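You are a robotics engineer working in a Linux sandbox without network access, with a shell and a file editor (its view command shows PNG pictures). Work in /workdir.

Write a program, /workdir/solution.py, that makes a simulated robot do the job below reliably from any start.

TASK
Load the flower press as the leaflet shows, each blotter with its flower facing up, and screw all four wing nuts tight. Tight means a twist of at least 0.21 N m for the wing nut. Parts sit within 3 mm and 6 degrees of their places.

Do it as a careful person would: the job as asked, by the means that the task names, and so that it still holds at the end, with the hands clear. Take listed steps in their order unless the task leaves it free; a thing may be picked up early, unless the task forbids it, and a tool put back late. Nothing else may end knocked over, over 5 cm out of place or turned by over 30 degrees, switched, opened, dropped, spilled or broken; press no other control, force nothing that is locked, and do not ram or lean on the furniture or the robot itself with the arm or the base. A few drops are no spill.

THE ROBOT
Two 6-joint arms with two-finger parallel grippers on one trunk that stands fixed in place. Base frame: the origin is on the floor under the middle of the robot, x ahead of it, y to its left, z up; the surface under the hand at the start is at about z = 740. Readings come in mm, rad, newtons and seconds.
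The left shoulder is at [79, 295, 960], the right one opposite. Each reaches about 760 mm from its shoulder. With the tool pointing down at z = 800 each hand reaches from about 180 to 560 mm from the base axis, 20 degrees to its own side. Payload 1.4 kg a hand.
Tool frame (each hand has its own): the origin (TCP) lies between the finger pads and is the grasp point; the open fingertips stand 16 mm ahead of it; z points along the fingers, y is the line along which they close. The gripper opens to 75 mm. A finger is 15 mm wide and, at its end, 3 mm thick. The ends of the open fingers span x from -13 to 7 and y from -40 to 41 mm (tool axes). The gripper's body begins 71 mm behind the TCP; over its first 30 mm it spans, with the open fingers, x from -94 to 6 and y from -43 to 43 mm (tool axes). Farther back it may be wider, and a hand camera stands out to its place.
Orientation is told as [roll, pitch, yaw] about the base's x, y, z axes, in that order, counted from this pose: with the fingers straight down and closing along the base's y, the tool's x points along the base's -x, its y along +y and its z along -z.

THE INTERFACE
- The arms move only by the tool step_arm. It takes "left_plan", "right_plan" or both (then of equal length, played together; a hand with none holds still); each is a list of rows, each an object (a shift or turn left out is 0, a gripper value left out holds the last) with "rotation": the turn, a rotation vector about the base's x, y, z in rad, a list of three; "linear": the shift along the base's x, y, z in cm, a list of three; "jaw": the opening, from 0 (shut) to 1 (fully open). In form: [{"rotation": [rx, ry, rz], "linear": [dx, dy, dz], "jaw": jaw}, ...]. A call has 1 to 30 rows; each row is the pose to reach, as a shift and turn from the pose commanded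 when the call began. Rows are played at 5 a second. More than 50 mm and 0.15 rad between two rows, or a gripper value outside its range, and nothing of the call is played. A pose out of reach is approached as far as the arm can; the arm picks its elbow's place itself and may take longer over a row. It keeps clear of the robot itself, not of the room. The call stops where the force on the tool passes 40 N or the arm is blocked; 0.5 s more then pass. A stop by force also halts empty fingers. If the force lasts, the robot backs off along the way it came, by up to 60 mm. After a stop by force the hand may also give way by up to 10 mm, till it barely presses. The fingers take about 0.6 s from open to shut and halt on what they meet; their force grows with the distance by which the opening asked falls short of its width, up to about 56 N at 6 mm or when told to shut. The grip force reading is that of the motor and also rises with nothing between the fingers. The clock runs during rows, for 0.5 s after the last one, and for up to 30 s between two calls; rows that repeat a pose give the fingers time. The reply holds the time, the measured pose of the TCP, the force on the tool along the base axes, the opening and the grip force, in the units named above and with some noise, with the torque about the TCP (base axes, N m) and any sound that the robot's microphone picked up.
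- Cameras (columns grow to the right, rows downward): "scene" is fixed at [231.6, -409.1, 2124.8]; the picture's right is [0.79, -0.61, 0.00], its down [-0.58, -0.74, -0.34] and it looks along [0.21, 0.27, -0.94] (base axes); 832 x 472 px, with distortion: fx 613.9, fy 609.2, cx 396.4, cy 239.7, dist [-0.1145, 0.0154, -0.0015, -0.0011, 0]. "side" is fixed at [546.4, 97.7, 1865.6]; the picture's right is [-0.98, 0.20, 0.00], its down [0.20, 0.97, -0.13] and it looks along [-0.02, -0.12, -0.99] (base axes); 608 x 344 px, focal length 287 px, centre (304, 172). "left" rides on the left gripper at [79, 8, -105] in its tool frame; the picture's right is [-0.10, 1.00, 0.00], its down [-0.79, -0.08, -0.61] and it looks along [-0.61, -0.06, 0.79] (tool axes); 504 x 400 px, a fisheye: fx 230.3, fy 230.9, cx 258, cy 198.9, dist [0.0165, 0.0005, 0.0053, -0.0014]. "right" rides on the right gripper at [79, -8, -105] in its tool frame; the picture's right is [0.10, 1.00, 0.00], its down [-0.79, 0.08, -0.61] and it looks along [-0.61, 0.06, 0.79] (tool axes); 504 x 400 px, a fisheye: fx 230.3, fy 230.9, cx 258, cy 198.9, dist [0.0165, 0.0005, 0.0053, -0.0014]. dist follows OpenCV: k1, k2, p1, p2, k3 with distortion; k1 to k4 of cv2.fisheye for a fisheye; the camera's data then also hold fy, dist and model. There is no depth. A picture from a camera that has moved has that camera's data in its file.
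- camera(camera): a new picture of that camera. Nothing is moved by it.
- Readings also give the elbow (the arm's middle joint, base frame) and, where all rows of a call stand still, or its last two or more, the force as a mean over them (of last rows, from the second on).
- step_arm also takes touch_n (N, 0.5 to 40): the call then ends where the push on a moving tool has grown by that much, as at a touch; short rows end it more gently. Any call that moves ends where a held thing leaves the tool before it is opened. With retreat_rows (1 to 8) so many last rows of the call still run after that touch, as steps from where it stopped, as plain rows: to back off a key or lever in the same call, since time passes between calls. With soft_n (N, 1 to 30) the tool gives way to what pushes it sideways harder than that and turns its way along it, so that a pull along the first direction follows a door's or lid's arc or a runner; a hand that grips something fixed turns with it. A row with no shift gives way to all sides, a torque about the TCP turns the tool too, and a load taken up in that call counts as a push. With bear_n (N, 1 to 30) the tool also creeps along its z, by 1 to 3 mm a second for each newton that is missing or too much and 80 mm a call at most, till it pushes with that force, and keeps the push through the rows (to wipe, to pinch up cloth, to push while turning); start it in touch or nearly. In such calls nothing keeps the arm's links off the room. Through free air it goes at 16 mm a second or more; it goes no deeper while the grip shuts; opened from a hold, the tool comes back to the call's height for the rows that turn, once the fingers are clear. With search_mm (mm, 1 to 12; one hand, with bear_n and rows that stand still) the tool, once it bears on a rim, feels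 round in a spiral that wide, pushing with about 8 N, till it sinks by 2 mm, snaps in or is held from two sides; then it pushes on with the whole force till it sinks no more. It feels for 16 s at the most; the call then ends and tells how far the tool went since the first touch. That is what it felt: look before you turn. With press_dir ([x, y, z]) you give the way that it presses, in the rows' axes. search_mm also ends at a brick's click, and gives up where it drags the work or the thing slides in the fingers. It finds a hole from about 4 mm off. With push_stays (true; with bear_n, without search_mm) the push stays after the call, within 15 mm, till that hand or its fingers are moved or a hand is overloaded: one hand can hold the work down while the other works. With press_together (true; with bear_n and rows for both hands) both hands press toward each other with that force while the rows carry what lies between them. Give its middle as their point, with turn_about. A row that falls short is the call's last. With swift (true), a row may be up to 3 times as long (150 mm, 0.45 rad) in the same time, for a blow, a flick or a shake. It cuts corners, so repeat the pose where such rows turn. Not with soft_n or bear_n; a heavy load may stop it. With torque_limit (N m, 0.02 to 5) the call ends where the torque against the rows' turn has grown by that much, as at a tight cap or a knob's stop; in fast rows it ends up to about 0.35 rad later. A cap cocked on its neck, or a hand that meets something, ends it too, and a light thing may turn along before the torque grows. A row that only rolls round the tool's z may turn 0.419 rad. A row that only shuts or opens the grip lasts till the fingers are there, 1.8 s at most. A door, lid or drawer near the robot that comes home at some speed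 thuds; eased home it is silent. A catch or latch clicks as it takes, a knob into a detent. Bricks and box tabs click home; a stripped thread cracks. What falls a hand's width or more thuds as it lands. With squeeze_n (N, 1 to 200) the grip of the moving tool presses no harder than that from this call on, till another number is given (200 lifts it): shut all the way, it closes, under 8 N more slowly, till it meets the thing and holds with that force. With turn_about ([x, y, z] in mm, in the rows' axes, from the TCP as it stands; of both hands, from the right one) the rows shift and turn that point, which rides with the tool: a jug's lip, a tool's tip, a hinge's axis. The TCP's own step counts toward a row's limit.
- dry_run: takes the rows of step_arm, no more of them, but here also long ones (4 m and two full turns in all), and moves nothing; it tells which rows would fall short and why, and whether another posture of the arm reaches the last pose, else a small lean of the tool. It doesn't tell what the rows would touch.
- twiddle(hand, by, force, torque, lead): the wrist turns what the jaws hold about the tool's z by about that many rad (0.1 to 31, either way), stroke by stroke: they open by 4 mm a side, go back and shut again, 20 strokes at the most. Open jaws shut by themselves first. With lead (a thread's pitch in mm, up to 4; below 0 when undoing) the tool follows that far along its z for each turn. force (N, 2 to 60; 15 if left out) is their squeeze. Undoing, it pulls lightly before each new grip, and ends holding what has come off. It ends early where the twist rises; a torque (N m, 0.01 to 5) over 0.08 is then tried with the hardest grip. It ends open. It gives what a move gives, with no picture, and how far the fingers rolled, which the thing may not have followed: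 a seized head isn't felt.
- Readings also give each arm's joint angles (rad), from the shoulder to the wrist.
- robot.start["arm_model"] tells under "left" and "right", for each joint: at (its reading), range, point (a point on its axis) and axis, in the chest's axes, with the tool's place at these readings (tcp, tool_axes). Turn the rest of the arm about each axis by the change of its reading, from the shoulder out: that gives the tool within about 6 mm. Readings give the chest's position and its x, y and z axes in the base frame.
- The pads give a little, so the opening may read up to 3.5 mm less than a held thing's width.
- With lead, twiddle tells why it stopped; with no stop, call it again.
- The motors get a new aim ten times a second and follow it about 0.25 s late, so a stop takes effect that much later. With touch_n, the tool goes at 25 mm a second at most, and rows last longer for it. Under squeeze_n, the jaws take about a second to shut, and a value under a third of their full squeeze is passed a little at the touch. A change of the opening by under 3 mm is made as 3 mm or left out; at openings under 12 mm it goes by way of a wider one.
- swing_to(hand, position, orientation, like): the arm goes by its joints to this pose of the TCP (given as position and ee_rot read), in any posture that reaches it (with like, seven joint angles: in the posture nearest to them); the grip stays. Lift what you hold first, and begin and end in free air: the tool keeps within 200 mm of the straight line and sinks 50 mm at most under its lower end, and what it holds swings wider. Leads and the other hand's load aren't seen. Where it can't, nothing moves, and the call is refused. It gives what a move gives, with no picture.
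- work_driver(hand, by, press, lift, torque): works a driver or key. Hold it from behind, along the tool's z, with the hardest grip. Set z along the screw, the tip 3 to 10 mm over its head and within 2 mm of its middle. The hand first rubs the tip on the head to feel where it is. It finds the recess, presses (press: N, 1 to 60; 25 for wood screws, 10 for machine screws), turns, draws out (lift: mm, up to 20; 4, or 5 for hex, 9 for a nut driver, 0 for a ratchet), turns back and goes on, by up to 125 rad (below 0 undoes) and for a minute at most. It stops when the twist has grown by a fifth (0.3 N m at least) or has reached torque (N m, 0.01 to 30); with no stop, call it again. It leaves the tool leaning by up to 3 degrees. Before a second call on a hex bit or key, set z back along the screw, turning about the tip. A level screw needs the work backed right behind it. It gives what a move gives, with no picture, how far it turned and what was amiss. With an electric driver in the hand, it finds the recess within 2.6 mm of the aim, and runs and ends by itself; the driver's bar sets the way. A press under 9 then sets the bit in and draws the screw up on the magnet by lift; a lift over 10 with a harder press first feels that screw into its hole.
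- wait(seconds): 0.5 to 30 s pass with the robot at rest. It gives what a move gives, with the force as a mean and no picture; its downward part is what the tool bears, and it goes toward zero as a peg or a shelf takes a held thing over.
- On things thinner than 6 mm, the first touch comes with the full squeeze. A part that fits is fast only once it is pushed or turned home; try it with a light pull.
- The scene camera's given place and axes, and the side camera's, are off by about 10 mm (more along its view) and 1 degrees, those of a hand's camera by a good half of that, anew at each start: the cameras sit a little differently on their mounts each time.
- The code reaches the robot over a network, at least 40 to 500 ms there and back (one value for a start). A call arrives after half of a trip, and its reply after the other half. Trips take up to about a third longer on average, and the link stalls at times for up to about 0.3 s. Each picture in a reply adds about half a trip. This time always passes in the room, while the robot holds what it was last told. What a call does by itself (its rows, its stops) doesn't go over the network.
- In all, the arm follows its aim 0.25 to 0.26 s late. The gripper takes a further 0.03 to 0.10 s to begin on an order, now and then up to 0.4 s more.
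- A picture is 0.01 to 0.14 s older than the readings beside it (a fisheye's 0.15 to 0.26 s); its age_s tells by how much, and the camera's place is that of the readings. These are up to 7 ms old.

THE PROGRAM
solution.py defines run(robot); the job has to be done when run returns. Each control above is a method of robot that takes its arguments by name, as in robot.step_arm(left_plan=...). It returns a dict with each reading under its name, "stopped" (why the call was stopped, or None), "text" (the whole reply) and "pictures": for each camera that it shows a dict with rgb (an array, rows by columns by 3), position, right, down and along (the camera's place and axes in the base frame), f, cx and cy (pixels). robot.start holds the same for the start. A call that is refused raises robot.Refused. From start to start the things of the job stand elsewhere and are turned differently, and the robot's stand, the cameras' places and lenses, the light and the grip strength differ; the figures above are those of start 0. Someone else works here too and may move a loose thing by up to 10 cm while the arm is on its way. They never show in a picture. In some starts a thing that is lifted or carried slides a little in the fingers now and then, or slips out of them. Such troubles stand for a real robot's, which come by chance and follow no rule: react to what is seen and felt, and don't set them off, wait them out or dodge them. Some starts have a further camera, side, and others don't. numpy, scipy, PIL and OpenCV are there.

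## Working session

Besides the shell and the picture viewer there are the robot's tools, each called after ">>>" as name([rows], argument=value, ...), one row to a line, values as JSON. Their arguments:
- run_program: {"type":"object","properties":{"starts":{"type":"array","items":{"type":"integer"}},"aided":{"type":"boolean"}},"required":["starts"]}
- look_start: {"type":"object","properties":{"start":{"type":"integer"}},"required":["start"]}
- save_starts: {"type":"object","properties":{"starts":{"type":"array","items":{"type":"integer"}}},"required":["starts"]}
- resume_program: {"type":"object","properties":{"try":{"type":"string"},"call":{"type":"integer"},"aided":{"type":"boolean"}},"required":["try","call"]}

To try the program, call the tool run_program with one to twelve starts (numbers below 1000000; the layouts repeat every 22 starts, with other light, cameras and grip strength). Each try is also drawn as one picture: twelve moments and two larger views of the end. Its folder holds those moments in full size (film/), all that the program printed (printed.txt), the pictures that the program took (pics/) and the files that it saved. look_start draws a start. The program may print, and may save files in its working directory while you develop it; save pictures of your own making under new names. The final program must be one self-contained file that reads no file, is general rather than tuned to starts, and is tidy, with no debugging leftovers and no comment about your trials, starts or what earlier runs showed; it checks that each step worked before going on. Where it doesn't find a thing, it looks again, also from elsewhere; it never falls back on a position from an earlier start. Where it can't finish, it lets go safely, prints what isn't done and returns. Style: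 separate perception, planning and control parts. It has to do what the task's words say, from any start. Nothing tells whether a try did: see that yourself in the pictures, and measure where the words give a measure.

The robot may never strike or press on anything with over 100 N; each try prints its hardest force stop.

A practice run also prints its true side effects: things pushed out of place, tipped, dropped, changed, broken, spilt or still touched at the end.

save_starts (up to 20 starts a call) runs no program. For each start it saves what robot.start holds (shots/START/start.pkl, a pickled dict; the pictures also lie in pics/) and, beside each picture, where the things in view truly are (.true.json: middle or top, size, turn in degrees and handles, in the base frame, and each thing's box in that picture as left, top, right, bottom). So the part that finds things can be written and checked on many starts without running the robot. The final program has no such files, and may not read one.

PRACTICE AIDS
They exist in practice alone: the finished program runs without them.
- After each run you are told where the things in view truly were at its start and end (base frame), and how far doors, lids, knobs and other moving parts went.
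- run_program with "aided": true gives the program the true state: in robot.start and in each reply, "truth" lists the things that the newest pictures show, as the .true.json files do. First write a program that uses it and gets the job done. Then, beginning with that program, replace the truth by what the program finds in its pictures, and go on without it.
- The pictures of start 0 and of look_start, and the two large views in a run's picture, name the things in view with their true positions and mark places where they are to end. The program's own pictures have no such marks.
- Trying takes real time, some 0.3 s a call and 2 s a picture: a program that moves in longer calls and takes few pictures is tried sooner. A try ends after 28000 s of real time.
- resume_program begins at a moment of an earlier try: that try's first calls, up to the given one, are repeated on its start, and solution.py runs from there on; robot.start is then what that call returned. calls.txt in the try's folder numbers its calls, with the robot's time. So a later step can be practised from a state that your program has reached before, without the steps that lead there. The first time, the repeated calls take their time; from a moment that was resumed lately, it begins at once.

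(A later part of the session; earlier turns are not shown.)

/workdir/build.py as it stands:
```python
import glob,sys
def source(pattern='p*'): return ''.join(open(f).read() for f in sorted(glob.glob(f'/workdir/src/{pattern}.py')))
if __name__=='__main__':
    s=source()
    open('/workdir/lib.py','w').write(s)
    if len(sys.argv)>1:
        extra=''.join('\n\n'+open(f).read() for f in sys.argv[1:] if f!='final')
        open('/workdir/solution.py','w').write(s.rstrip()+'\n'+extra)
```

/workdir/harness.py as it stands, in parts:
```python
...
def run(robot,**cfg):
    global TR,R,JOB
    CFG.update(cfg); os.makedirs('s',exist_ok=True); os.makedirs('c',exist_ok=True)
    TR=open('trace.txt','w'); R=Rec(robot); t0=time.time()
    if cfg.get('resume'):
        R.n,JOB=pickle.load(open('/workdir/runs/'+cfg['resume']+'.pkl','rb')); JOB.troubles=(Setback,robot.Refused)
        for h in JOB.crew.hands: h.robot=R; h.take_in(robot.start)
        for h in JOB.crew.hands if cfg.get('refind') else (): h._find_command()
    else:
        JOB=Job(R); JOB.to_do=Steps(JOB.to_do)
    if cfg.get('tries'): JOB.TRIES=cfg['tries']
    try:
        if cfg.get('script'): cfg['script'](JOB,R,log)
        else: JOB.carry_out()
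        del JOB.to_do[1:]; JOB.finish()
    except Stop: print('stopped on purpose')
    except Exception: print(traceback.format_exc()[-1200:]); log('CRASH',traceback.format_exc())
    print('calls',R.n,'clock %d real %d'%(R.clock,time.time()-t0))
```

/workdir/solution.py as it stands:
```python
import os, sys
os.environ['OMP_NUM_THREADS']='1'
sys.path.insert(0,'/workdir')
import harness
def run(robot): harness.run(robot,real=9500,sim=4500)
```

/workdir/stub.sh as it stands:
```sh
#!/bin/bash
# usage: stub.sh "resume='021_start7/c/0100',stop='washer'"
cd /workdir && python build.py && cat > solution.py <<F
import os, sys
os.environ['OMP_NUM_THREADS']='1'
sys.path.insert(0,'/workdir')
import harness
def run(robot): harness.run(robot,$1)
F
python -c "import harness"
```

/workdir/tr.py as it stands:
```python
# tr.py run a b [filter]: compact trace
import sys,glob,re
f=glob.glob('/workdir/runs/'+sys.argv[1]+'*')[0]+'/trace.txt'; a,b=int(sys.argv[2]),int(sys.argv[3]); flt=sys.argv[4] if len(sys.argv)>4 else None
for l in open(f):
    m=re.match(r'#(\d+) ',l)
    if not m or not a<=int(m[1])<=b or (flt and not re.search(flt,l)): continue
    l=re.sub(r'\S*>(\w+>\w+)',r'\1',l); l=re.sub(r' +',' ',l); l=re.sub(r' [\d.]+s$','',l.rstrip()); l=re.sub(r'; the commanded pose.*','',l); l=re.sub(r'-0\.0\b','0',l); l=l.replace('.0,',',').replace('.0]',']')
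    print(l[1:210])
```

```bash
cd /workdir && cat src/p7_job.py src/p6_skills.py
```

```text
# ======================================================================================
# The job
# ======================================================================================

class Job:
    """Goes through the leaflet's steps, and after a setback makes the hands free and tries the step again."""

    TRIES, PATIENCE = 24, 1500.0
    LOADING_LEEWAY, TURNING_LEEWAY = 35.0, 14.0

    def __init__(self, robot):
        self.scene = Scene(robot.start)
        self.finder = Finder(self.scene)
        self.crew = Crew(robot, self.finder)
        self.scout = Scout(self.finder, self.crew)
        self.handler, self.screwer = Handler(self.scout), Screwer(self.scout)
        self.troubles = (Setback, robot.Refused)
        self.steps, self.base_way, self.placed, self.flaws = leaflet_steps(), [], {}, []
        nuts = [index for index, (kind, _) in enumerate(self.steps) if kind == "nut"]
        self.to_do = [("find the kit", self.scout.survey)]
        for index in range(len(self.steps)):
            self.to_do.append((f"put the {self._name(index)} on", functools.partial(self._load, index)))
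            if index in nuts:
                self.to_do.append((f"run the {self._name(index)} down", functools.partial(self._run_down, index)))
        for verb, index in itertools.product(("tighten", "retighten"), nuts):
            self.to_do.append((f"{verb} the {self._name(index)}", functools.partial(self._tighten, index)))
        self.to_do.append(("slide the press back", self._return_base))

    def _name(self, index):
        kind, seat = self.steps[index]
        end = "" if kind in PLATES else "far " if seat[0, 3] > 0 else "near "
        return f"{kind} blotter" if kind in BLOTTERS else f"{end}{'left' if seat[1, 3] > 0 else 'right'} {kind}"

    def carry_out(self):
        while self.to_do and self._persist(*self.to_do[0]):
            self.to_do.pop(0)

    def _persist(self, title, action):
        """Tries a step until it works, so many times and for so many seconds at most."""
        deadline = self.crew.clock + self.PATIENCE
        for _ in range(self.TRIES):
            try:
                action()
                return True
            except self.troubles as trouble:
                print(f"While trying to {title}: {trouble}.")
                self.free_hands()
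            if self.crew.clock > deadline:
                break
        return False

    def free_hands(self):
        """Sets down what a hand still holds, and lifts both clear with open fingers."""
        for hand in self.crew.hands:
            for remedy in [self._set_down] * 3 + [self._withdraw]:
                try:
                    remedy(hand)
                except self.troubles as trouble:
                    print(f"While freeing the {hand.name} hand: {trouble}.")

    def _set_down(self, hand):
        if hand.held:
            hand.rise()
        if hand.held and hand.arm.opening > 3:
            self.handler.put_down(hand, hand.pose[:2, 3], self.base_way)

    def _withdraw(self, hand):
        if hand.held:
            self.scene.lose(hand.held)
        if hand.pose[2, 3] < TRAVEL_Z - 15:
            hand.glide([hand.reading], 10.0)
            hand.set_opening(min(hand.arm.opening + 10, FULL_OPENING))
            hand.rise()

    def _bring_base(self, leeway):
        """Makes sure that the base is known and stands where it is worked on, or by the leeway nearer to the trunk."""
        scene = self.scene
        self.scout.find("tray", 2)
        self.scout.find("base")
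        for _ in range(8):
            poses = base_route(scene)
            (x, y), yaw = poses[0][:2, 3] - poses[-1][:2, 3], abs(yaw_of(poses[0]))
            if STUD_Y * yaw - leeway < x < 20 and abs(y) < 45 and yaw < 0.3:
                return
            self.base_way = self.base_way or poses
            obstacles = in_the_way(scene, poses)
            if obstacles:
                self._set_aside(obstacles[0], poses)
            else:
                self.handler.slide_base(poses)
        raise Setback("the base doesn't come within reach")

    def _set_aside(self, body, reserved=()):
        """Moves the body to bare table in front, as upright as can be, or else makes room round it."""
        scene, tried = self.scene, self.handler.tried
        if body.kind in BRASS and not self.finder.is_settled(body):
            self.scout.inspect(body)
        burden = lying_on(scene, body)
        grasps = [] if burden else grasps_of(scene, body, tried) or grasps_of(scene, body, tried, makeshift=True)
        if not grasps:
            others = burden or [other for other in scene.loose(*PLATES, *BRASS) if other is not body]
            gaps = [Relief([other]).gap_to(body) for other in others]
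            grasps = grasps_of(scene, others[int(np.argmin(gaps))], tried) if others and min(gaps) < 25 else []
        hemmed_in = scene.relief(body).gap_to(body) < 12
        change_tack = sum(np.linalg.norm(pose[:3, 3] - body.position) < 45 for pose in tried) % 3 == 2
        if body.kind in BRASS and (not grasps or hemmed_in and (grasps[0].firmness < 0.4) != change_tack):
            push = plan_push(scene, body, tried)
            if push:
                self.handler.push(body, *push)
                return self.scout.inspect(body)
        if not grasps:
            scene.lose(body)
            raise Setback(f"there is no way to take the {body.kind}")
        self.handler.pick(grasps[0])
        hand, body = self.crew.call(grasps[0].arm), grasps[0].body
        near = (300.0, 0.0) if body.kind in PLATES else (330.0, scene.base.position[1] + 210 * hand.arm.side)
        self.handler.put_down(hand, np.array(near), [*self.base_way, *reserved])
        if body.kind in BRASS:
            self.scout.inspect(body)
        else:
            hand.look(INVENTORY)

    def _put_on(self, index, grasp, seat):
        hand = self.crew.call(grasp.arm)
        self.handler.pick(grasp)
        self.handler.thread(hand, seat)
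        self.placed[index] = grasp.body
        if grasp.body.kind in BLOTTERS and not self.finder.shows_flower(hand.view, grasp.body):
            self.flaws.append(f"turn the {self._name(index)} so that its flower shows")

    def _load(self, index):
        """Puts a part of the step's kind on, unless one is seen there. One that lies badly is first laid anew."""
        scene, (kind, seat) = self.scene, self.steps[index]
        for _ in range(12):
            self._bring_base(self.LOADING_LEEWAY)
            strays = sum(body.strayed for body in scene.missing(kind))
            self.scout.find(kind, max(len(scene.loose(kind)) + strays, 1))
            place = (scene.base.pose @ seat)[:3, 3]
            first, *others = sorted(scene.loose(kind),
                                    key=lambda body: np.linalg.norm(body.position - place) + 150 * lies_over(body))
            if np.linalg.norm((first.position - place) * [1, 1, 0.4]) < 4 and lean_of(first.pose) < 0.1:
                place[2] = max(place[2], first.position[2] * (kind == "nut"))
                scene.reset(first, make_pose(place, first.pose[:3, :3]), spread(0.5, 2, 0.005, 0.01), scene.base)
                self.placed[index] = first
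                return
            if kind in BRASS and not self.finder.is_settled(first):
                self.scout.inspect(first)
                continue
            for body in [first] + (others if kind in PLATES else []):
                plan = plan_loading(scene, body, seat, self.handler.tried)
                if plan:
                    return self._put_on(index, *plan)
            self._set_aside(first)
        raise Setback(f"the {kind} doesn't come to lie so that it can be put on")

    def _run_down(self, index):
        if self.placed[index].carrier is not self.scene.base:
            self._load(index)
        self._bring_base(self.TURNING_LEEWAY)
        self.screwer.run_down(self.placed[index], self.steps[index][1])

    def _tighten(self, index):
        self._bring_base(self.TURNING_LEEWAY)
        self.screwer.tighten(self.placed[index])

    def _return_base(self):
        """Slides the press back the way it came, and stops a little short so as to keep off the leaflet."""
        base, poses = self.scene.base, list(way_back(self.scene, self.base_way))
        for _ in range(4):
            self.scout.find("base")
            distances = [np.linalg.norm(pose[:3, 3] - base.position) for pose in poses]
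            if not poses or distances[-1] < 18:
                break
            self.handler.slide_base([base.pose] + poses[np.argmin(distances):])
        if self.base_way and np.linalg.norm(self.base_way[0][:3, 3] - base.position) > 45:
            raise Setback("the press doesn't come back to its place")

    def finish(self):
        self.free_hands()
        for hand in self.crew.hands:
            try:
                self.crew.park(hand)
            except self.troubles as trouble:
                print(f"While parking the {hand.name} hand: {trouble}.")
        left_over = self.flaws + [title for title, _ in self.to_do]
        if left_over:
            print(f"Not done: {'; '.join(left_over)}.")
        else:
            print("The press is loaded and all four wing nuts are tight.")


def run(robot):
    job = Job(robot)
    try:
        job.carry_out()
    finally:
        job.finish()
# ======================================================================================
# Control: looking round, moving parts and turning nuts
# ======================================================================================

class Scout:
    """Takes the hands' cameras to where things can be seen."""

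    SEARCH_POINTS = grid([520.0, 610.0, 420.0, 300.0], np.arange(-480, 481, 120.0), TABLE_Z).reshape(-1, 3)

    def __init__(self, finder, crew):
        self.finder, self.scene, self.crew = finder, finder.scene, crew

    def look_at(self, point, distance, seek=INVENTORY, swing=0.0, arm=None):
        """Looks at the point with this arm, or else the nearer; the hand, or None if there is no such viewpoint."""
        for arm in [arm] if arm else self.scene.arms_near(point):
            pose = viewpoint(arm, np.asarray(point, float), distance, swing)
            if pose is not None:
                hand = self.crew.call(arm)
                hand.travel(pose, opening=FULL_OPENING)
                hand.look(seek)
                return hand
        return None

    def calibrate(self, hand):
        """Calibrates a hand's camera, before other backgrounds too if the fingers stand out badly."""
        fits, nominal = [], hand.arm.mount
        for x, y, pitch in ((460, 250, 0.25), (420, 350, 0.45), (270, 330, 0.0)):
            hand.arm.mount = nominal
            hand.travel(tool_pose([x, y * hand.arm.side, 900], 0, pitch))
            fits.append((hand.calibrate_camera(), hand.arm.mount))
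            if fits[-1][0] > 0.52:
                break
        hand.arm.mount = max(fits, key=lambda fit: fit[0])[1]

    def survey(self):
        """Each hand finds its tray; both find the base, which ties their estimates together; then come the parts."""
        scene, finder = self.scene, self.finder
        for hand in self.crew.hands:
            if hand.arm not in finder.found_by.values():
                self.calibrate(self.crew.call(hand.arm))
            for x, y in ((470, 320), (470, 220), (420, 400), (540, 320), (400, 250)):
                if not any(finder.found_by[tray] is hand.arm for tray in scene.known("tray")):
                    self.look_at([x, y * hand.arm.side, TABLE_Z], 230, ("tray",) + PLATES, arm=hand.arm)
        if scene.missing("tray"):
            raise Setback("a tray isn't to be seen")
        for arm in scene.arms.values():
            arm.side_room = max(arm.side * tray.position[1] for tray in scene.known("tray")) + ROOM_PAST_TRAY
        lane = np.mean([apply(tray.pose, [0, -TRAY_Y, 0]) for tray in scene.known("tray")], axis=0)
        arms = scene.arms_near(lane)[::-1]
        for (back, distance), arm in itertools.product(((30, 190), (60, 150), (110, 200), (0, 220), (180, 200)), arms):
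            if not finder.linked and not (scene.base.found and finder.found_by[scene.base] is arm):
                point = (scene.base.position if scene.base.found else lane) - [back, 0, 0]
                hand = self.look_at(point, distance, ["base"], arm=arm)
                if hand and scene.base.found and finder.found_by[scene.base] is not arm:
                    finder.link(hand.view, arm)
        if not finder.linked:
            raise Setback("the base isn't to be seen by both hands")
        for tray in scene.known("tray"):
            for x in (-70, 40):
                self.look_at(apply(tray.pose, [x, SMALL_PARTS_Y, 0]), 130)

    def find(self, kind, count=1):
        """Looks round, first where such things were last seen, until so many loose ones are known."""
        scene = self.scene
        if len(scene.loose(kind)) >= count:
            return
        hints = [np.r_[body.position[:2], TABLE_Z] for body in scene.missing(kind) if body in self.finder.found_by]
        if kind in BRASS:
            hints += [apply(tray.pose, [x, SMALL_PARTS_Y, 0]) for tray in scene.known("tray") for x in (70, -40)]
        nearest = hints[0] if hints else np.array([500.0, 0.0, TABLE_Z])
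        points = hints + sorted(self.SEARCH_POINTS, key=lambda point: np.linalg.norm(point - nearest))
        for swing, point in itertools.product((0.0, 0.7, -0.7), points):
            self.look_at(point, 135 if kind in BRASS else 190, swing=swing)
            if len(scene.loose(kind)) >= count:
                return
        raise Setback(f"no {kind} is to be seen")

    def confirm(self, hand, body):
        """Whether the body is where it is thought to be, as seen from where the hand is or else from other sides."""
        hand.look()
        for swing in (0.0, 0.7, -0.7):
            if not self.finder.borne_out(body):
                self.look_at(body.position, 110, (), swing)
        return self.finder.borne_out(body)

    def inspect(self, body):
        """Settles from several close views what a stray brass thing is and how it lies."""
        spot, sightings = apply(body.pose, body.points.mean(0)), []
        for other in self.scene.loose(*BRASS):
            if np.linalg.norm(other.position - body.position) < 12:
                self.scene.lose(other)
        for swing in (0.9, -0.9, 0.0):
            hand = self.look_at(spot, 85, (), swing) or self.look_at(spot, 110, (), swing / 2)
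            if hand:
                sightings.append((hand.view, self.finder.brass_evidence(hand.view, hand.arm)))
                arm = hand.arm
        if not (sightings and self.finder.adopt(sightings, arm, spot, body)):
            raise Setback(f"the {body.kind} isn't where it was seen")


class Handler:
    """Picks parts up, threads them onto the studs or puts them down, and slides the base."""

    def __init__(self, scout):
        self.scout, self.finder, self.scene, self.crew = scout, scout.finder, scout.scene, scout.crew
< truncated lines 303-352 >
...      raise Setback(f"the fingers didn't get hold of the {body.kind}")
        self._take(hand, grasp)
        hand.glide([raised(hand.commanded, height) for height in (0, 0, 12, 32)], [1.0, 1.0, 3.0, 10.0])
        if body.kind in BRASS and not lies_over(body):
            hand.set_opening(0, FIRM_SQUEEZE[body.kind])
        if lies_over(body):
            hand.look()
        else:
            self._see(hand, body)

    def _take(self, hand, grasp):
        """Enters the body as held, centred between the pads and squared to them."""
        body, middle, closing = grasp.body, grasp.line[:3, 3], hand.pose[:3, 1]
        axis = body.pose[:3, 2] if grasp.by_hub else closing if body.kind == "washer" else grasp.line[:3, 1]
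        pose = swung(body.pose, middle, np.cross(axis, closing) * np.sign(axis @ closing))
        pose = shifted(pose, closing * ((hand.pose[:3, 3] - middle) @ closing))
        loose = 4.0 if lies_over(body) else 1.0
        self.scene.reset(body, pose, np.array([1.0, 0.5, 0.6, 0.02, 0.03, 0.03]) * loose, hand.arm)

    def thread(self, hand, seat):
        """Brings the held part over its studs, finds them, slides it down and lets it go."""
        scene, body, base = self.scene, hand.held, self.scene.base
        holes = holes_of(body.kind)
        entry = raised(seat, STUD_TOP + underside(body.kind) - seat[2, 3])

        def goal(height):
            return base.pose @ raised(entry, height) @ inverse(body.local)

        def gaps():
            """Looks; how far the holes are beside their studs' tips, and how high over them."""
            self._see(hand, body, base)
            if hand.arm.room(goal(0), goal(25)) < 0 or abs(np.arcsin(goal(0)[2, 0])) > PITCHES[-1] + 0.1:
                raise Setback(f"the {body.kind} has turned in the fingers")
            offsets = apply(inverse(base.pose) @ body.pose, holes) - apply(entry, holes)
            return np.linalg.norm(offsets[:, :2], axis=1).max(), offsets[:, 2].max()

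        scene.loosen(base, spread(1.0, 0, 0, 0.01))
        hand.travel(goal(32), speed=28.0)
        scene.loosen(body, spread(0.4, 0.4, 0.01, 0.01))
        gaps()
        hand.descend(goal(11), 7.0)
        gaps()
        misses = 0
        for attempt in range(18):
            aim = 0.45 * np.sqrt(max(misses - 1, 0)) * turn(UP * 2.4 * misses)[:, 0]
            hand.descend(shifted(goal(3), aim), 3.0)
            if gaps()[0] > 1.0 + np.linalg.norm(aim) + 0.1 * attempt:
                continue
            hand.descend(shifted(goal(-9), aim), 3.0, may_touch=True)
            beside, height = gaps()
            if beside < 2.5 and height > -3.5:
                if body.kind in BRASS and height > -2.5:
                    scene.impose_height(body, holes[0], base.position[2] + STUD_TOP - 0.3, 0.4)
                hand.stir(4.0)
                beside, height = gaps()
            if beside < 2.5 and height < -3.5:
                return self._let_slide(hand, body, seat, goal, gaps)
            misses += 1
        raise Setback(f"the {body.kind} doesn't find its studs")

    def _let_slide(self, hand, body, seat, goal, gaps):
        """Lowers a threaded part till the fingertips are just over what lies below, or a nut meets the thread."""
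        scene = self.scene
        tips = apply(inverse(body.local), hand_points(round(hand.arm.opening), round(hand.arm.opening))[0])
        below = max(-tips[:, 2].min() - underside(body.kind), 0.0)
        height = -11.0 if body.kind == "nut" else seat[2, 3] - underside(body.kind) - STUD_TOP + below + 1.5
        if height < -9:
            hand.glide([nudged(hand.reading_for(goal(height)), hand.lag)], 5.0)
            if body.kind != "nut" and gaps()[1] > height + 4:
                hand.stir(3.0)
        if body.kind == "nut":
            local = inverse(scene.base.pose) @ body.pose
            seat = level_pose(*seat[:2, 3], local[2, 3], yaw_of(local))
        hand.set_opening(min(hand.arm.opening / body.squash + 12, FULL_OPENING))
        body.squash = 1.0
        deviations = spread(0.4, 1.0, 0.005, 0.1 if body.kind == "nut" else 0.005)
        scene.reset(body, scene.base.pose @ seat, deviations, scene.base)
        hand.shift(TRAVEL_Z - 20 - hand.pose[2, 3])
        if not self.scout.confirm(hand, body):
            scene.lose(body)
            raise Setback(f"the {body.kind} isn't to be seen on the press")
        self.tried.clear()

    def put_down(self, hand, near, reserved):
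        body = hand.held
        goal = plan_putting_down(self.scene, hand.arm, body, near, reserved, self.tried)
        if goal is None:
            raise Setback(f"there is no free place for the {body.kind}")
        self.tried.append(goal)
        hand.travel(raised(goal, 45), speed=28.0)
        hand.look()
        goal = raised(goal, TABLE_Z - lowest_point(goal, body))
        hand.descend(raised(goal, 12), 8.0)
        hand.descend(raised(goal, -3), 3.0, may_touch=True)
        if np.linalg.norm(hand.pose[:3, 3] - goal[:3, 3]) > 12:
            raise Setback(f"the {body.kind} doesn't come down on the table")
        hand.set_opening(min(hand.arm.opening / body.squash + 12, FULL_OPENING))
        rest = level_pose(*body.position[:2], TABLE_Z + underside(body.kind), heading_of(body.pose))
        self.scene.lose(body)
        self.scene.sight(body, hand.arm, rest, spread(3, 0.2, 0.002, 0.1))
        hand.shift(50)

    def push(self, body, arm, poses, shift):
        """Sweeps the body along with the fingertips, and takes it to have gone by the shift.

        The arm sinks a little as it sweeps, so it aims high over a tray's rim.
        """
        hand = self.crew.call(arm)
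        sweep = [raised(pose, 2.0 * (fingertip_height(pose) > TABLE_Z + TRAY_FLOOR + 2)) for pose in poses[1:]]
        self.tried.append(poses[0])
        hand.travel(raised(poses[0], 45), opening=PUSH_OPENING)
        hand.look()
        hand.descend(raised(poses[0], 16), 8.0)
        hand.look()
        hand.settle(poses[0], 2.0, touch=True)
        try:
            hand.glide([nudged(hand.reading_for(pose), hand.lag) for pose in sweep], 4.0)
        finally:
            self.scene.sight(body, arm, shifted(body.pose, shift), spread(4, 1, 0.2, 0.3))
        hand.glide([hand.reading, raised(hand.reading, 40)], 10.0)

    def slide_base(self, poses):
        """Slides the base along the poses, with the fingers spread inside it."""
        scene, base = self.scene, self.scene.base
        plan = plan_base_grip(scene, poses)
        if plan is None:
            raise Setback("no hand reaches the base")
        arm, local, (entering, holding) = plan
        hand = self.crew.call(arm)
        hand.travel(raised(base.pose @ local, 65), opening=entering)
        self._see(hand, base, seek=INVENTORY)
        hand.descend(raised(base.pose @ local, 32), 10.0)
        self._see(hand, base)
        if np.linalg.norm(base.position - poses[0][:3, 3]) > 15:
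            raise Setback("the base stands otherwise than planned for")
        if hand.settle(base.pose @ local, 2.0, 7.0) > 5:
            raise Setback("the fingers don't get into the base")
        hand.set_opening(holding)
        scene.reset(base, base.pose, spread(1.5, 1, 0.01, 0.02), arm)
        try:
            for stretch in [poses[first:first + 6] for first in range(1, len(poses), 6)]:
                hand.move(*(pose @ local for pose in stretch), speed=12.0)
                scene.loosen(base, spread(1.5, 1, 0.01, 0.03))
                scene.unsettle(arm, 1.0)
                hand.look()
            rest = np.clip(poses[-1][:3, 3] - base.position, -DRAG_LAG, DRAG_LAG) * [1, 1, 0]
            hand.glide([shifted(hand.commanded, rest)], 6.0)
            hand.glide([hand.reading], 6.0)
        finally:
            scene.sight(base, arm, level_pose(*base.position[:2], TABLE_Z, yaw_of(base.pose)), spread(3, 0, 0, 0.03))
            hand.set_opening(entering)
            hand.rise()
        self._see(hand, base, seek=INVENTORY)


class Screwer:
    """Runs wing nuts down by their wing tips, and tightens them with the pads across the hub."""

    # The torques are as read, which includes about 0.04 N m of the wrist's own friction.
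    SEATING_TORQUE, BEARING_TORQUE, TIGHT_TORQUE = 0.12, 0.15, 0.34
    PRESS, STEP, PAD_PLAY = 30.0, 0.07, 0.33

    def __init__(self, scout):
        self.scout, self.finder, self.scene, self.crew = scout, scout.finder, scout.scene, scout.crew

    def _axis(self, nut):
        """The top of the nut's hub, taken to be on its stud."""
        x, y, z = nut.local[:3, 3]
        return apply(self.scene.base.pose, [np.sign(x) * HOLE_X, np.sign(y) * STUD_Y, z])

    def _grip_pose(self, nut, yaw, depth=5.0):
        """The upright tool with its fingertips so deep beside the hub, which keeps them off the washer."""
        return tool_pose(self._axis(nut) - depth * UP, yaw) @ make_pose([1.5, 0, -FINGER_REACH])

    def _see(self, hand, nut, turned=0.0):
        """Looks at the nut after the hand may have turned it by so much; False if shade hides both it and the press."""
        scene = self.scene
        scene.reset(nut, make_pose(self._axis(nut), turn(UP * (yaw_of(nut.pose) + turned))),
                    spread(0.15, 0.5, 0.003, 0.1), scene.base)
        scene.loosen(scene.base, spread(0.7, 0, 0, 0.015))
        hand.look()
        if not scene.base.found:
            raise Setback("the press isn't where it should be")
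        finder = self.finder
        return finder.borne_out(scene.base) | (finder.borne_out(nut) or finder.find_wings(hand.view, hand.arm, nut))

    def _approach(self, nut, offset, opening, depth=5.0):
        """Brings the better hand round the nut, closing at this angle to its wings; the hand and its range of yaws."""
        arm, low, high = plan_turning(self.scene, nut, offset)
        if high - low < LEAST_TURNING_RANGE:
            raise Setback("no hand can turn the nut where the base stands")
        hand = self.crew.call(arm)

        def goal(height):
            return raised(self._grip_pose(nut, first_yaw(nut, offset, high), depth), height)

        hand.travel(goal(40), opening=opening)
        if not self._see(hand, nut) and not self.scout.confirm(hand, self.scene.base):
            self.scene.lose(self.scene.base)
            raise Setback("the press isn't where it should be")
        self.crew.call(arm).travel(goal(30), opening=opening)
        hand.descend(goal(18), 6.0)
        self._see(hand, nut)
        yaw = heading_of(hand.pose) + wrap(heading_of(goal(0)) - heading_of(hand.pose), np.pi)
        hand.settle(self._grip_pose(nut, np.clip(yaw, low, high), depth), 1.2)
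        return hand, low, high

    def _sweep(self, hand, nut, angle, sink=0.0, **options):
        """Turns the hand about the stud, aiming off in height as on a descent."""
        start = heading_of(hand.pose)
        yaws = start + angle * np.linspace(0, 1, int(abs(angle) / 0.33) + 2)[1:]
        commands = [raised(hand.reading_for(self._grip_pose(nut, yaw)), hand.lag[2] - sink) for yaw in yaws]
        return hand.play(commands + commands[-1:], swift=True, **options)

    def run_down(self, nut, seat):
        """Turns the nut by half turns until it bears on its washer."""
        hand, low, high = self._approach(nut, 0.0, 46.0)
        misses = 0
        for stroke in range(26):
            hand.set_opening(0, SQUEEZE["nut"])
            start, gripped = heading_of(hand.pose), hand.arm.opening > 24
            misses = 0 if gripped else misses + 1
            if misses == 3:
                hand.set_opening(46.0)
                hand.rise()
                if not self.scout.confirm(hand, nut):
                    self.scene.lose(nut)
                raise Setback("the fingers don't meet the nut's wings")
            angle = -min(np.pi, start - low) if gripped else 0.0
            free = self._sweep(hand, nut, angle, 4.0 if stroke < 3 else 0.0, torque_limit=self.SEATING_TORQUE)
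            turned = heading_of(hand.pose) - start
            hand.set_opening(46.0)
            nut.restore(nut.local, np.r_[UP * turned / (2 * np.pi), np.zeros(3)])
            self._see(hand, nut, turned)
            if not free and nut.local[2, 3] < seat[2, 3] + 2.0:
                return hand.shift(30)
            self._sweep(hand, nut, first_yaw(nut, 0.0, high) - heading_of(hand.pose))
            hand.lag[2] += np.clip(0.7 * (self._grip_pose(nut, 0)[2, 3] - hand.pose[2, 3]), -2, 2)
        raise Setback("the nut doesn't come down on its washer")

    def _turn_in_place(self, hand, nut, angle):
        """Swings the command slowly about the stud, whatever it presses with."""
        pivot = hand.commanded[:3, 3] + self._axis(nut) - hand.pose[:3, 3]
        axis = hand.reading[:3, :3] @ hand.pose[:3, :3].T @ UP
        hand.glide([swung(hand.commanded, pivot, axis * angle)], 5.0, self.STEP / 2, hold=2)

    def _turn_until(self, hand, nut, torque, last_yaw):
        """Turns in small steps until the nut resists with this torque, the yaw is reached or the base turns along."""
        scene, base_yaw, felt = self.scene, yaw_of(self.scene.base.pose), [hand.twist_torque]
        while heading_of(hand.pose) > last_yaw + self.STEP and len(felt) < 60:
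            self._turn_in_place(hand, nut, -self.STEP * (0.6 if felt[-1] > 0.2 else 1.0))
            felt.append(hand.twist_torque)
            if np.mean(felt[-2:]) > torque or felt[-1] > 1.3 * torque:
                return True
            if felt[-1] > 0.22:
                scene.loosen(scene.base, spread(1.5, 0, 0, 0.03))
                scene.loosen(nut, spread(0, 0.1, 0, 0.07))
                hand.look()
                if abs(wrap(yaw_of(scene.base.pose) - base_yaw)) > 0.12:
                    break
        return False

    def tighten(self, nut):
        """Turns the nut until it resists with the tight torque.

        Once the pads bear on the wings the hand presses down, which keeps the base from turning along.
        """
        for attempt in range(6):
            hand, low, _ = self._approach(nut, np.pi / 2, 34.0, 3.5 - attempt % 2)
            hand.set_opening(0)
            if not 8 < hand.arm.opening < 16:
                raise Setback("the pads don't lie on the nut's hub")
            hand.shift(hand.reading[2, 3] - hand.commanded[2, 3])
            start, tight = heading_of(hand.pose), False
            if self._turn_until(hand, nut, self.BEARING_TORQUE, low):
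                press = self.PRESS + 4 * attempt
                hand.shift(-press, 8.0)
                tight = self._turn_until(hand, nut, self.TIGHT_TORQUE, max(low, heading_of(hand.pose) - 0.8))
                self._turn_in_place(hand, nut, self.STEP)
                hand.shift(press, 8.0)
            hand.set_opening(34.0)
            hand.shift(30)
            self._see(hand, nut, min(heading_of(hand.pose) - start + self.PAD_PLAY, 0.0))
            if tight:
                return
        raise Setback("the nut doesn't come tight")
```

```bash
cd /workdir && ./stub.sh "resume='044_start163/c/0757',stop='run the near right',real=1500,tries=8"
```

```text
(no output)
```

>>> resume_program(try="044_start163", call=757, aided=true)

```text
start 163: the program ran to its end; ended at 1329 s after 0 calls; force stops 0; side effects: none; picture: runs/045_start163/film.png
truly, at the start (base frame, mm): press base middle [537.0, -66.0, 774.0], turned -88.0 degrees; felt pad middle [538.0, 393.0, 756.0], turned -90.0 degrees; pink flower blotter middle [546.0, -380.0, 755.0], turned -88.0 degrees; felt pad middle [538.0, 327.0, 756.0], turned -90.0 degrees; yellow flower blotter middle [544.0, -314.0, 755.0], turned -88.0 degrees; press board middle [538.0, 129.0, 759.0], turned -90.0 degrees; felt pad middle [538.0, 261.0, 756.0], turned -90.0 degrees; blue flower blotter middle [550.0, -512.0, 755.0], turned -88.0 degrees; felt pad middle [538.0, 195.0, 756.0], turned -90.0 degrees; purple flower blotter middle [548.0, -446.0, 755.0], turned -88.0 degrees; press board middle [543.0, -248.0, 759.0], turned -88.0 degrees; brass washer middle [518.0, 74.0, 754.0], turned -90.0 degrees; brass washer middle [558.0, 74.0, 754.0], turned -90.0 degrees; brass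 washer middle [521.0, -194.0, 754.0], turned -88.0 degrees; brass washer middle [561.0, -193.0, 754.0], turned -88.0 degrees; wing nut middle [478.0, 74.0, 753.0], turned -90.0 degrees
truly, at the end (base frame, mm): press base middle [325.0, -13.0, 774.0], turned -94.0 degrees; felt pad middle [322.0, -57.0, 775.0], turned -95.0 degrees; pink flower blotter middle [328.0, 31.0, 770.0], turned -95.0 degrees; felt pad middle [328.0, 32.0, 775.0], turned -95.0 degrees; yellow flower blotter middle [329.0, 32.0, 780.0], turned -94.0 degrees; press board middle [327.0, 31.0, 788.0], turned -94.0 degrees; felt pad middle [322.0, -56.0, 765.0], turned -95.0 degrees; blue flower blotter middle [322.0, -56.0, 770.0], turned -95.0 degrees; felt pad middle [329.0, 31.0, 765.0], turned -95.0 degrees; purple flower blotter middle [322.0, -57.0, 780.0], turned -95.0 degrees; press board middle [322.0, -57.0, 788.0], turned -95.0 degrees; brass washer middle [385.0, 27.0, 795.0], turned -93.0 degrees; brass washer middle [270.0, 36.0, 795.0], turned 176.0 degrees; brass washer middle [379.0, -61.0, 795.0], turned -94.0 degrees; brass washer middle [264.0, -52.0, 795.0], turned -32.0 degrees; wing nut middle [386.0, 27.0, 803.0], turned -93.0 degrees
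stopped on purpose
calls 757 clock 0 real 0
```

```bash
cd /workdir; cat runs/045_start163/trace.txt; sed -i 's/    global TR,R,JOB$/    global TR,R,JOB,T0\n    T0=time.time()/' harness.py && grep -n "T0" harness.py
```

```text
#757 TIMEOUT
6:T0=time.time(); TR=None; R=None; JOB=None; CFG={}
20:            if time.time()-T0>CFG.get('real',9000) or self.clock>CFG.get('sim',4500) or os.path.exists('/workdir/STOP'): log('TIMEOUT'); raise Stop()
108:    log('STEP',j.to_do[0][0],'t=%d real=%d cpu=%d'%(R.clock,time.time()-T0,time.process_time()))
111:    global TR,R,JOB,T0
112:    T0=time.time()
```

>>> resume_program(try="044_start163", call=757, aided=true)

```text
start 163: the program ran to its end; ended at 1453 s after 67 calls; force stops 0; side effects: none; picture: runs/046_start163/film.png
truly, at the start (base frame, mm): press base middle [537.0, -66.0, 774.0], turned -88.0 degrees; felt pad middle [538.0, 393.0, 756.0], turned -90.0 degrees; pink flower blotter middle [546.0, -380.0, 755.0], turned -88.0 degrees; felt pad middle [538.0, 327.0, 756.0], turned -90.0 degrees; yellow flower blotter middle [544.0, -314.0, 755.0], turned -88.0 degrees; press board middle [538.0, 129.0, 759.0], turned -90.0 degrees; felt pad middle [538.0, 261.0, 756.0], turned -90.0 degrees; blue flower blotter middle [550.0, -512.0, 755.0], turned -88.0 degrees; felt pad middle [538.0, 195.0, 756.0], turned -90.0 degrees; purple flower blotter middle [548.0, -446.0, 755.0], turned -88.0 degrees; press board middle [543.0, -248.0, 759.0], turned -88.0 degrees; brass washer middle [518.0, 74.0, 754.0], turned -90.0 degrees; brass washer middle [558.0, 74.0, 754.0], turned -90.0 degrees; brass washer middle [521.0, -194.0, 754.0], turned -88.0 degrees; brass washer middle [561.0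, -193.0, 754.0], turned -88.0 degrees; wing nut middle [478.0, 74.0, 753.0], turned -90.0 degrees
truly, at the end (base frame, mm): press base middle [325.0, -13.0, 774.0], turned -94.0 degrees; felt pad middle [322.0, -57.0, 775.0], turned -95.0 degrees; pink flower blotter middle [328.0, 31.0, 770.0], turned -94.0 degrees; felt pad middle [328.0, 32.0, 775.0], turned -95.0 degrees; yellow flower blotter middle [329.0, 32.0, 780.0], turned -94.0 degrees; press board middle [327.0, 30.0, 788.0], turned -94.0 degrees; felt pad middle [322.0, -56.0, 765.0], turned -95.0 degrees; blue flower blotter middle [322.0, -56.0, 770.0], turned -94.0 degrees; felt pad middle [329.0, 31.0, 765.0], turned -94.0 degrees; purple flower blotter middle [322.0, -57.0, 780.0], turned -95.0 degrees; press board middle [322.0, -57.0, 788.0], turned -95.0 degrees; brass washer middle [385.0, 27.0, 795.0], turned -93.0 degrees; brass washer middle [270.0, 36.0, 795.0], turned 176.0 degrees; brass washer middle [379.0, -61.0, 795.0], turned -94.0 degrees; brass washer middle [264.0, -52.0, 795.0], turned -32.0 degrees; wing nut middle [386.0, 27.0, 803.0], turned -93.0 degrees
stopped on purpose
calls 824 clock 1453 real 178
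```

```bash
cd /workdir; python tr.py 046_start163 740 830 'STEP|PICK|PUT|PUSH|SETBACK|INSPECT' | head -40
```

```text
764 INSPECT nut [644.7,76.1,746.5] lean89 roll-0 sup0.87
764 PICK nut [645,76,747] lean89 L pitch0.63 along0 lift4.1 firm1.00 slack7 width30.0 ahead0 head-0.26 gr
783 PUT nut [334.3,210.7,750.9] lean25 roll13 pitch-0.60 yaw-0.00 tilt-0.00 low741.0 tips745.1
791 INSPECT nut [338.6,207.5,748] lean2 roll1 sup0.71
791 PICK nut [339,208,748] lean2 L pitch0.00 along0 lift0.0 firm1.00 slack13 width31.0 ahead0 head-0.23
824 STEP run the near right nut down t=1453 real=178 cpu=15
```

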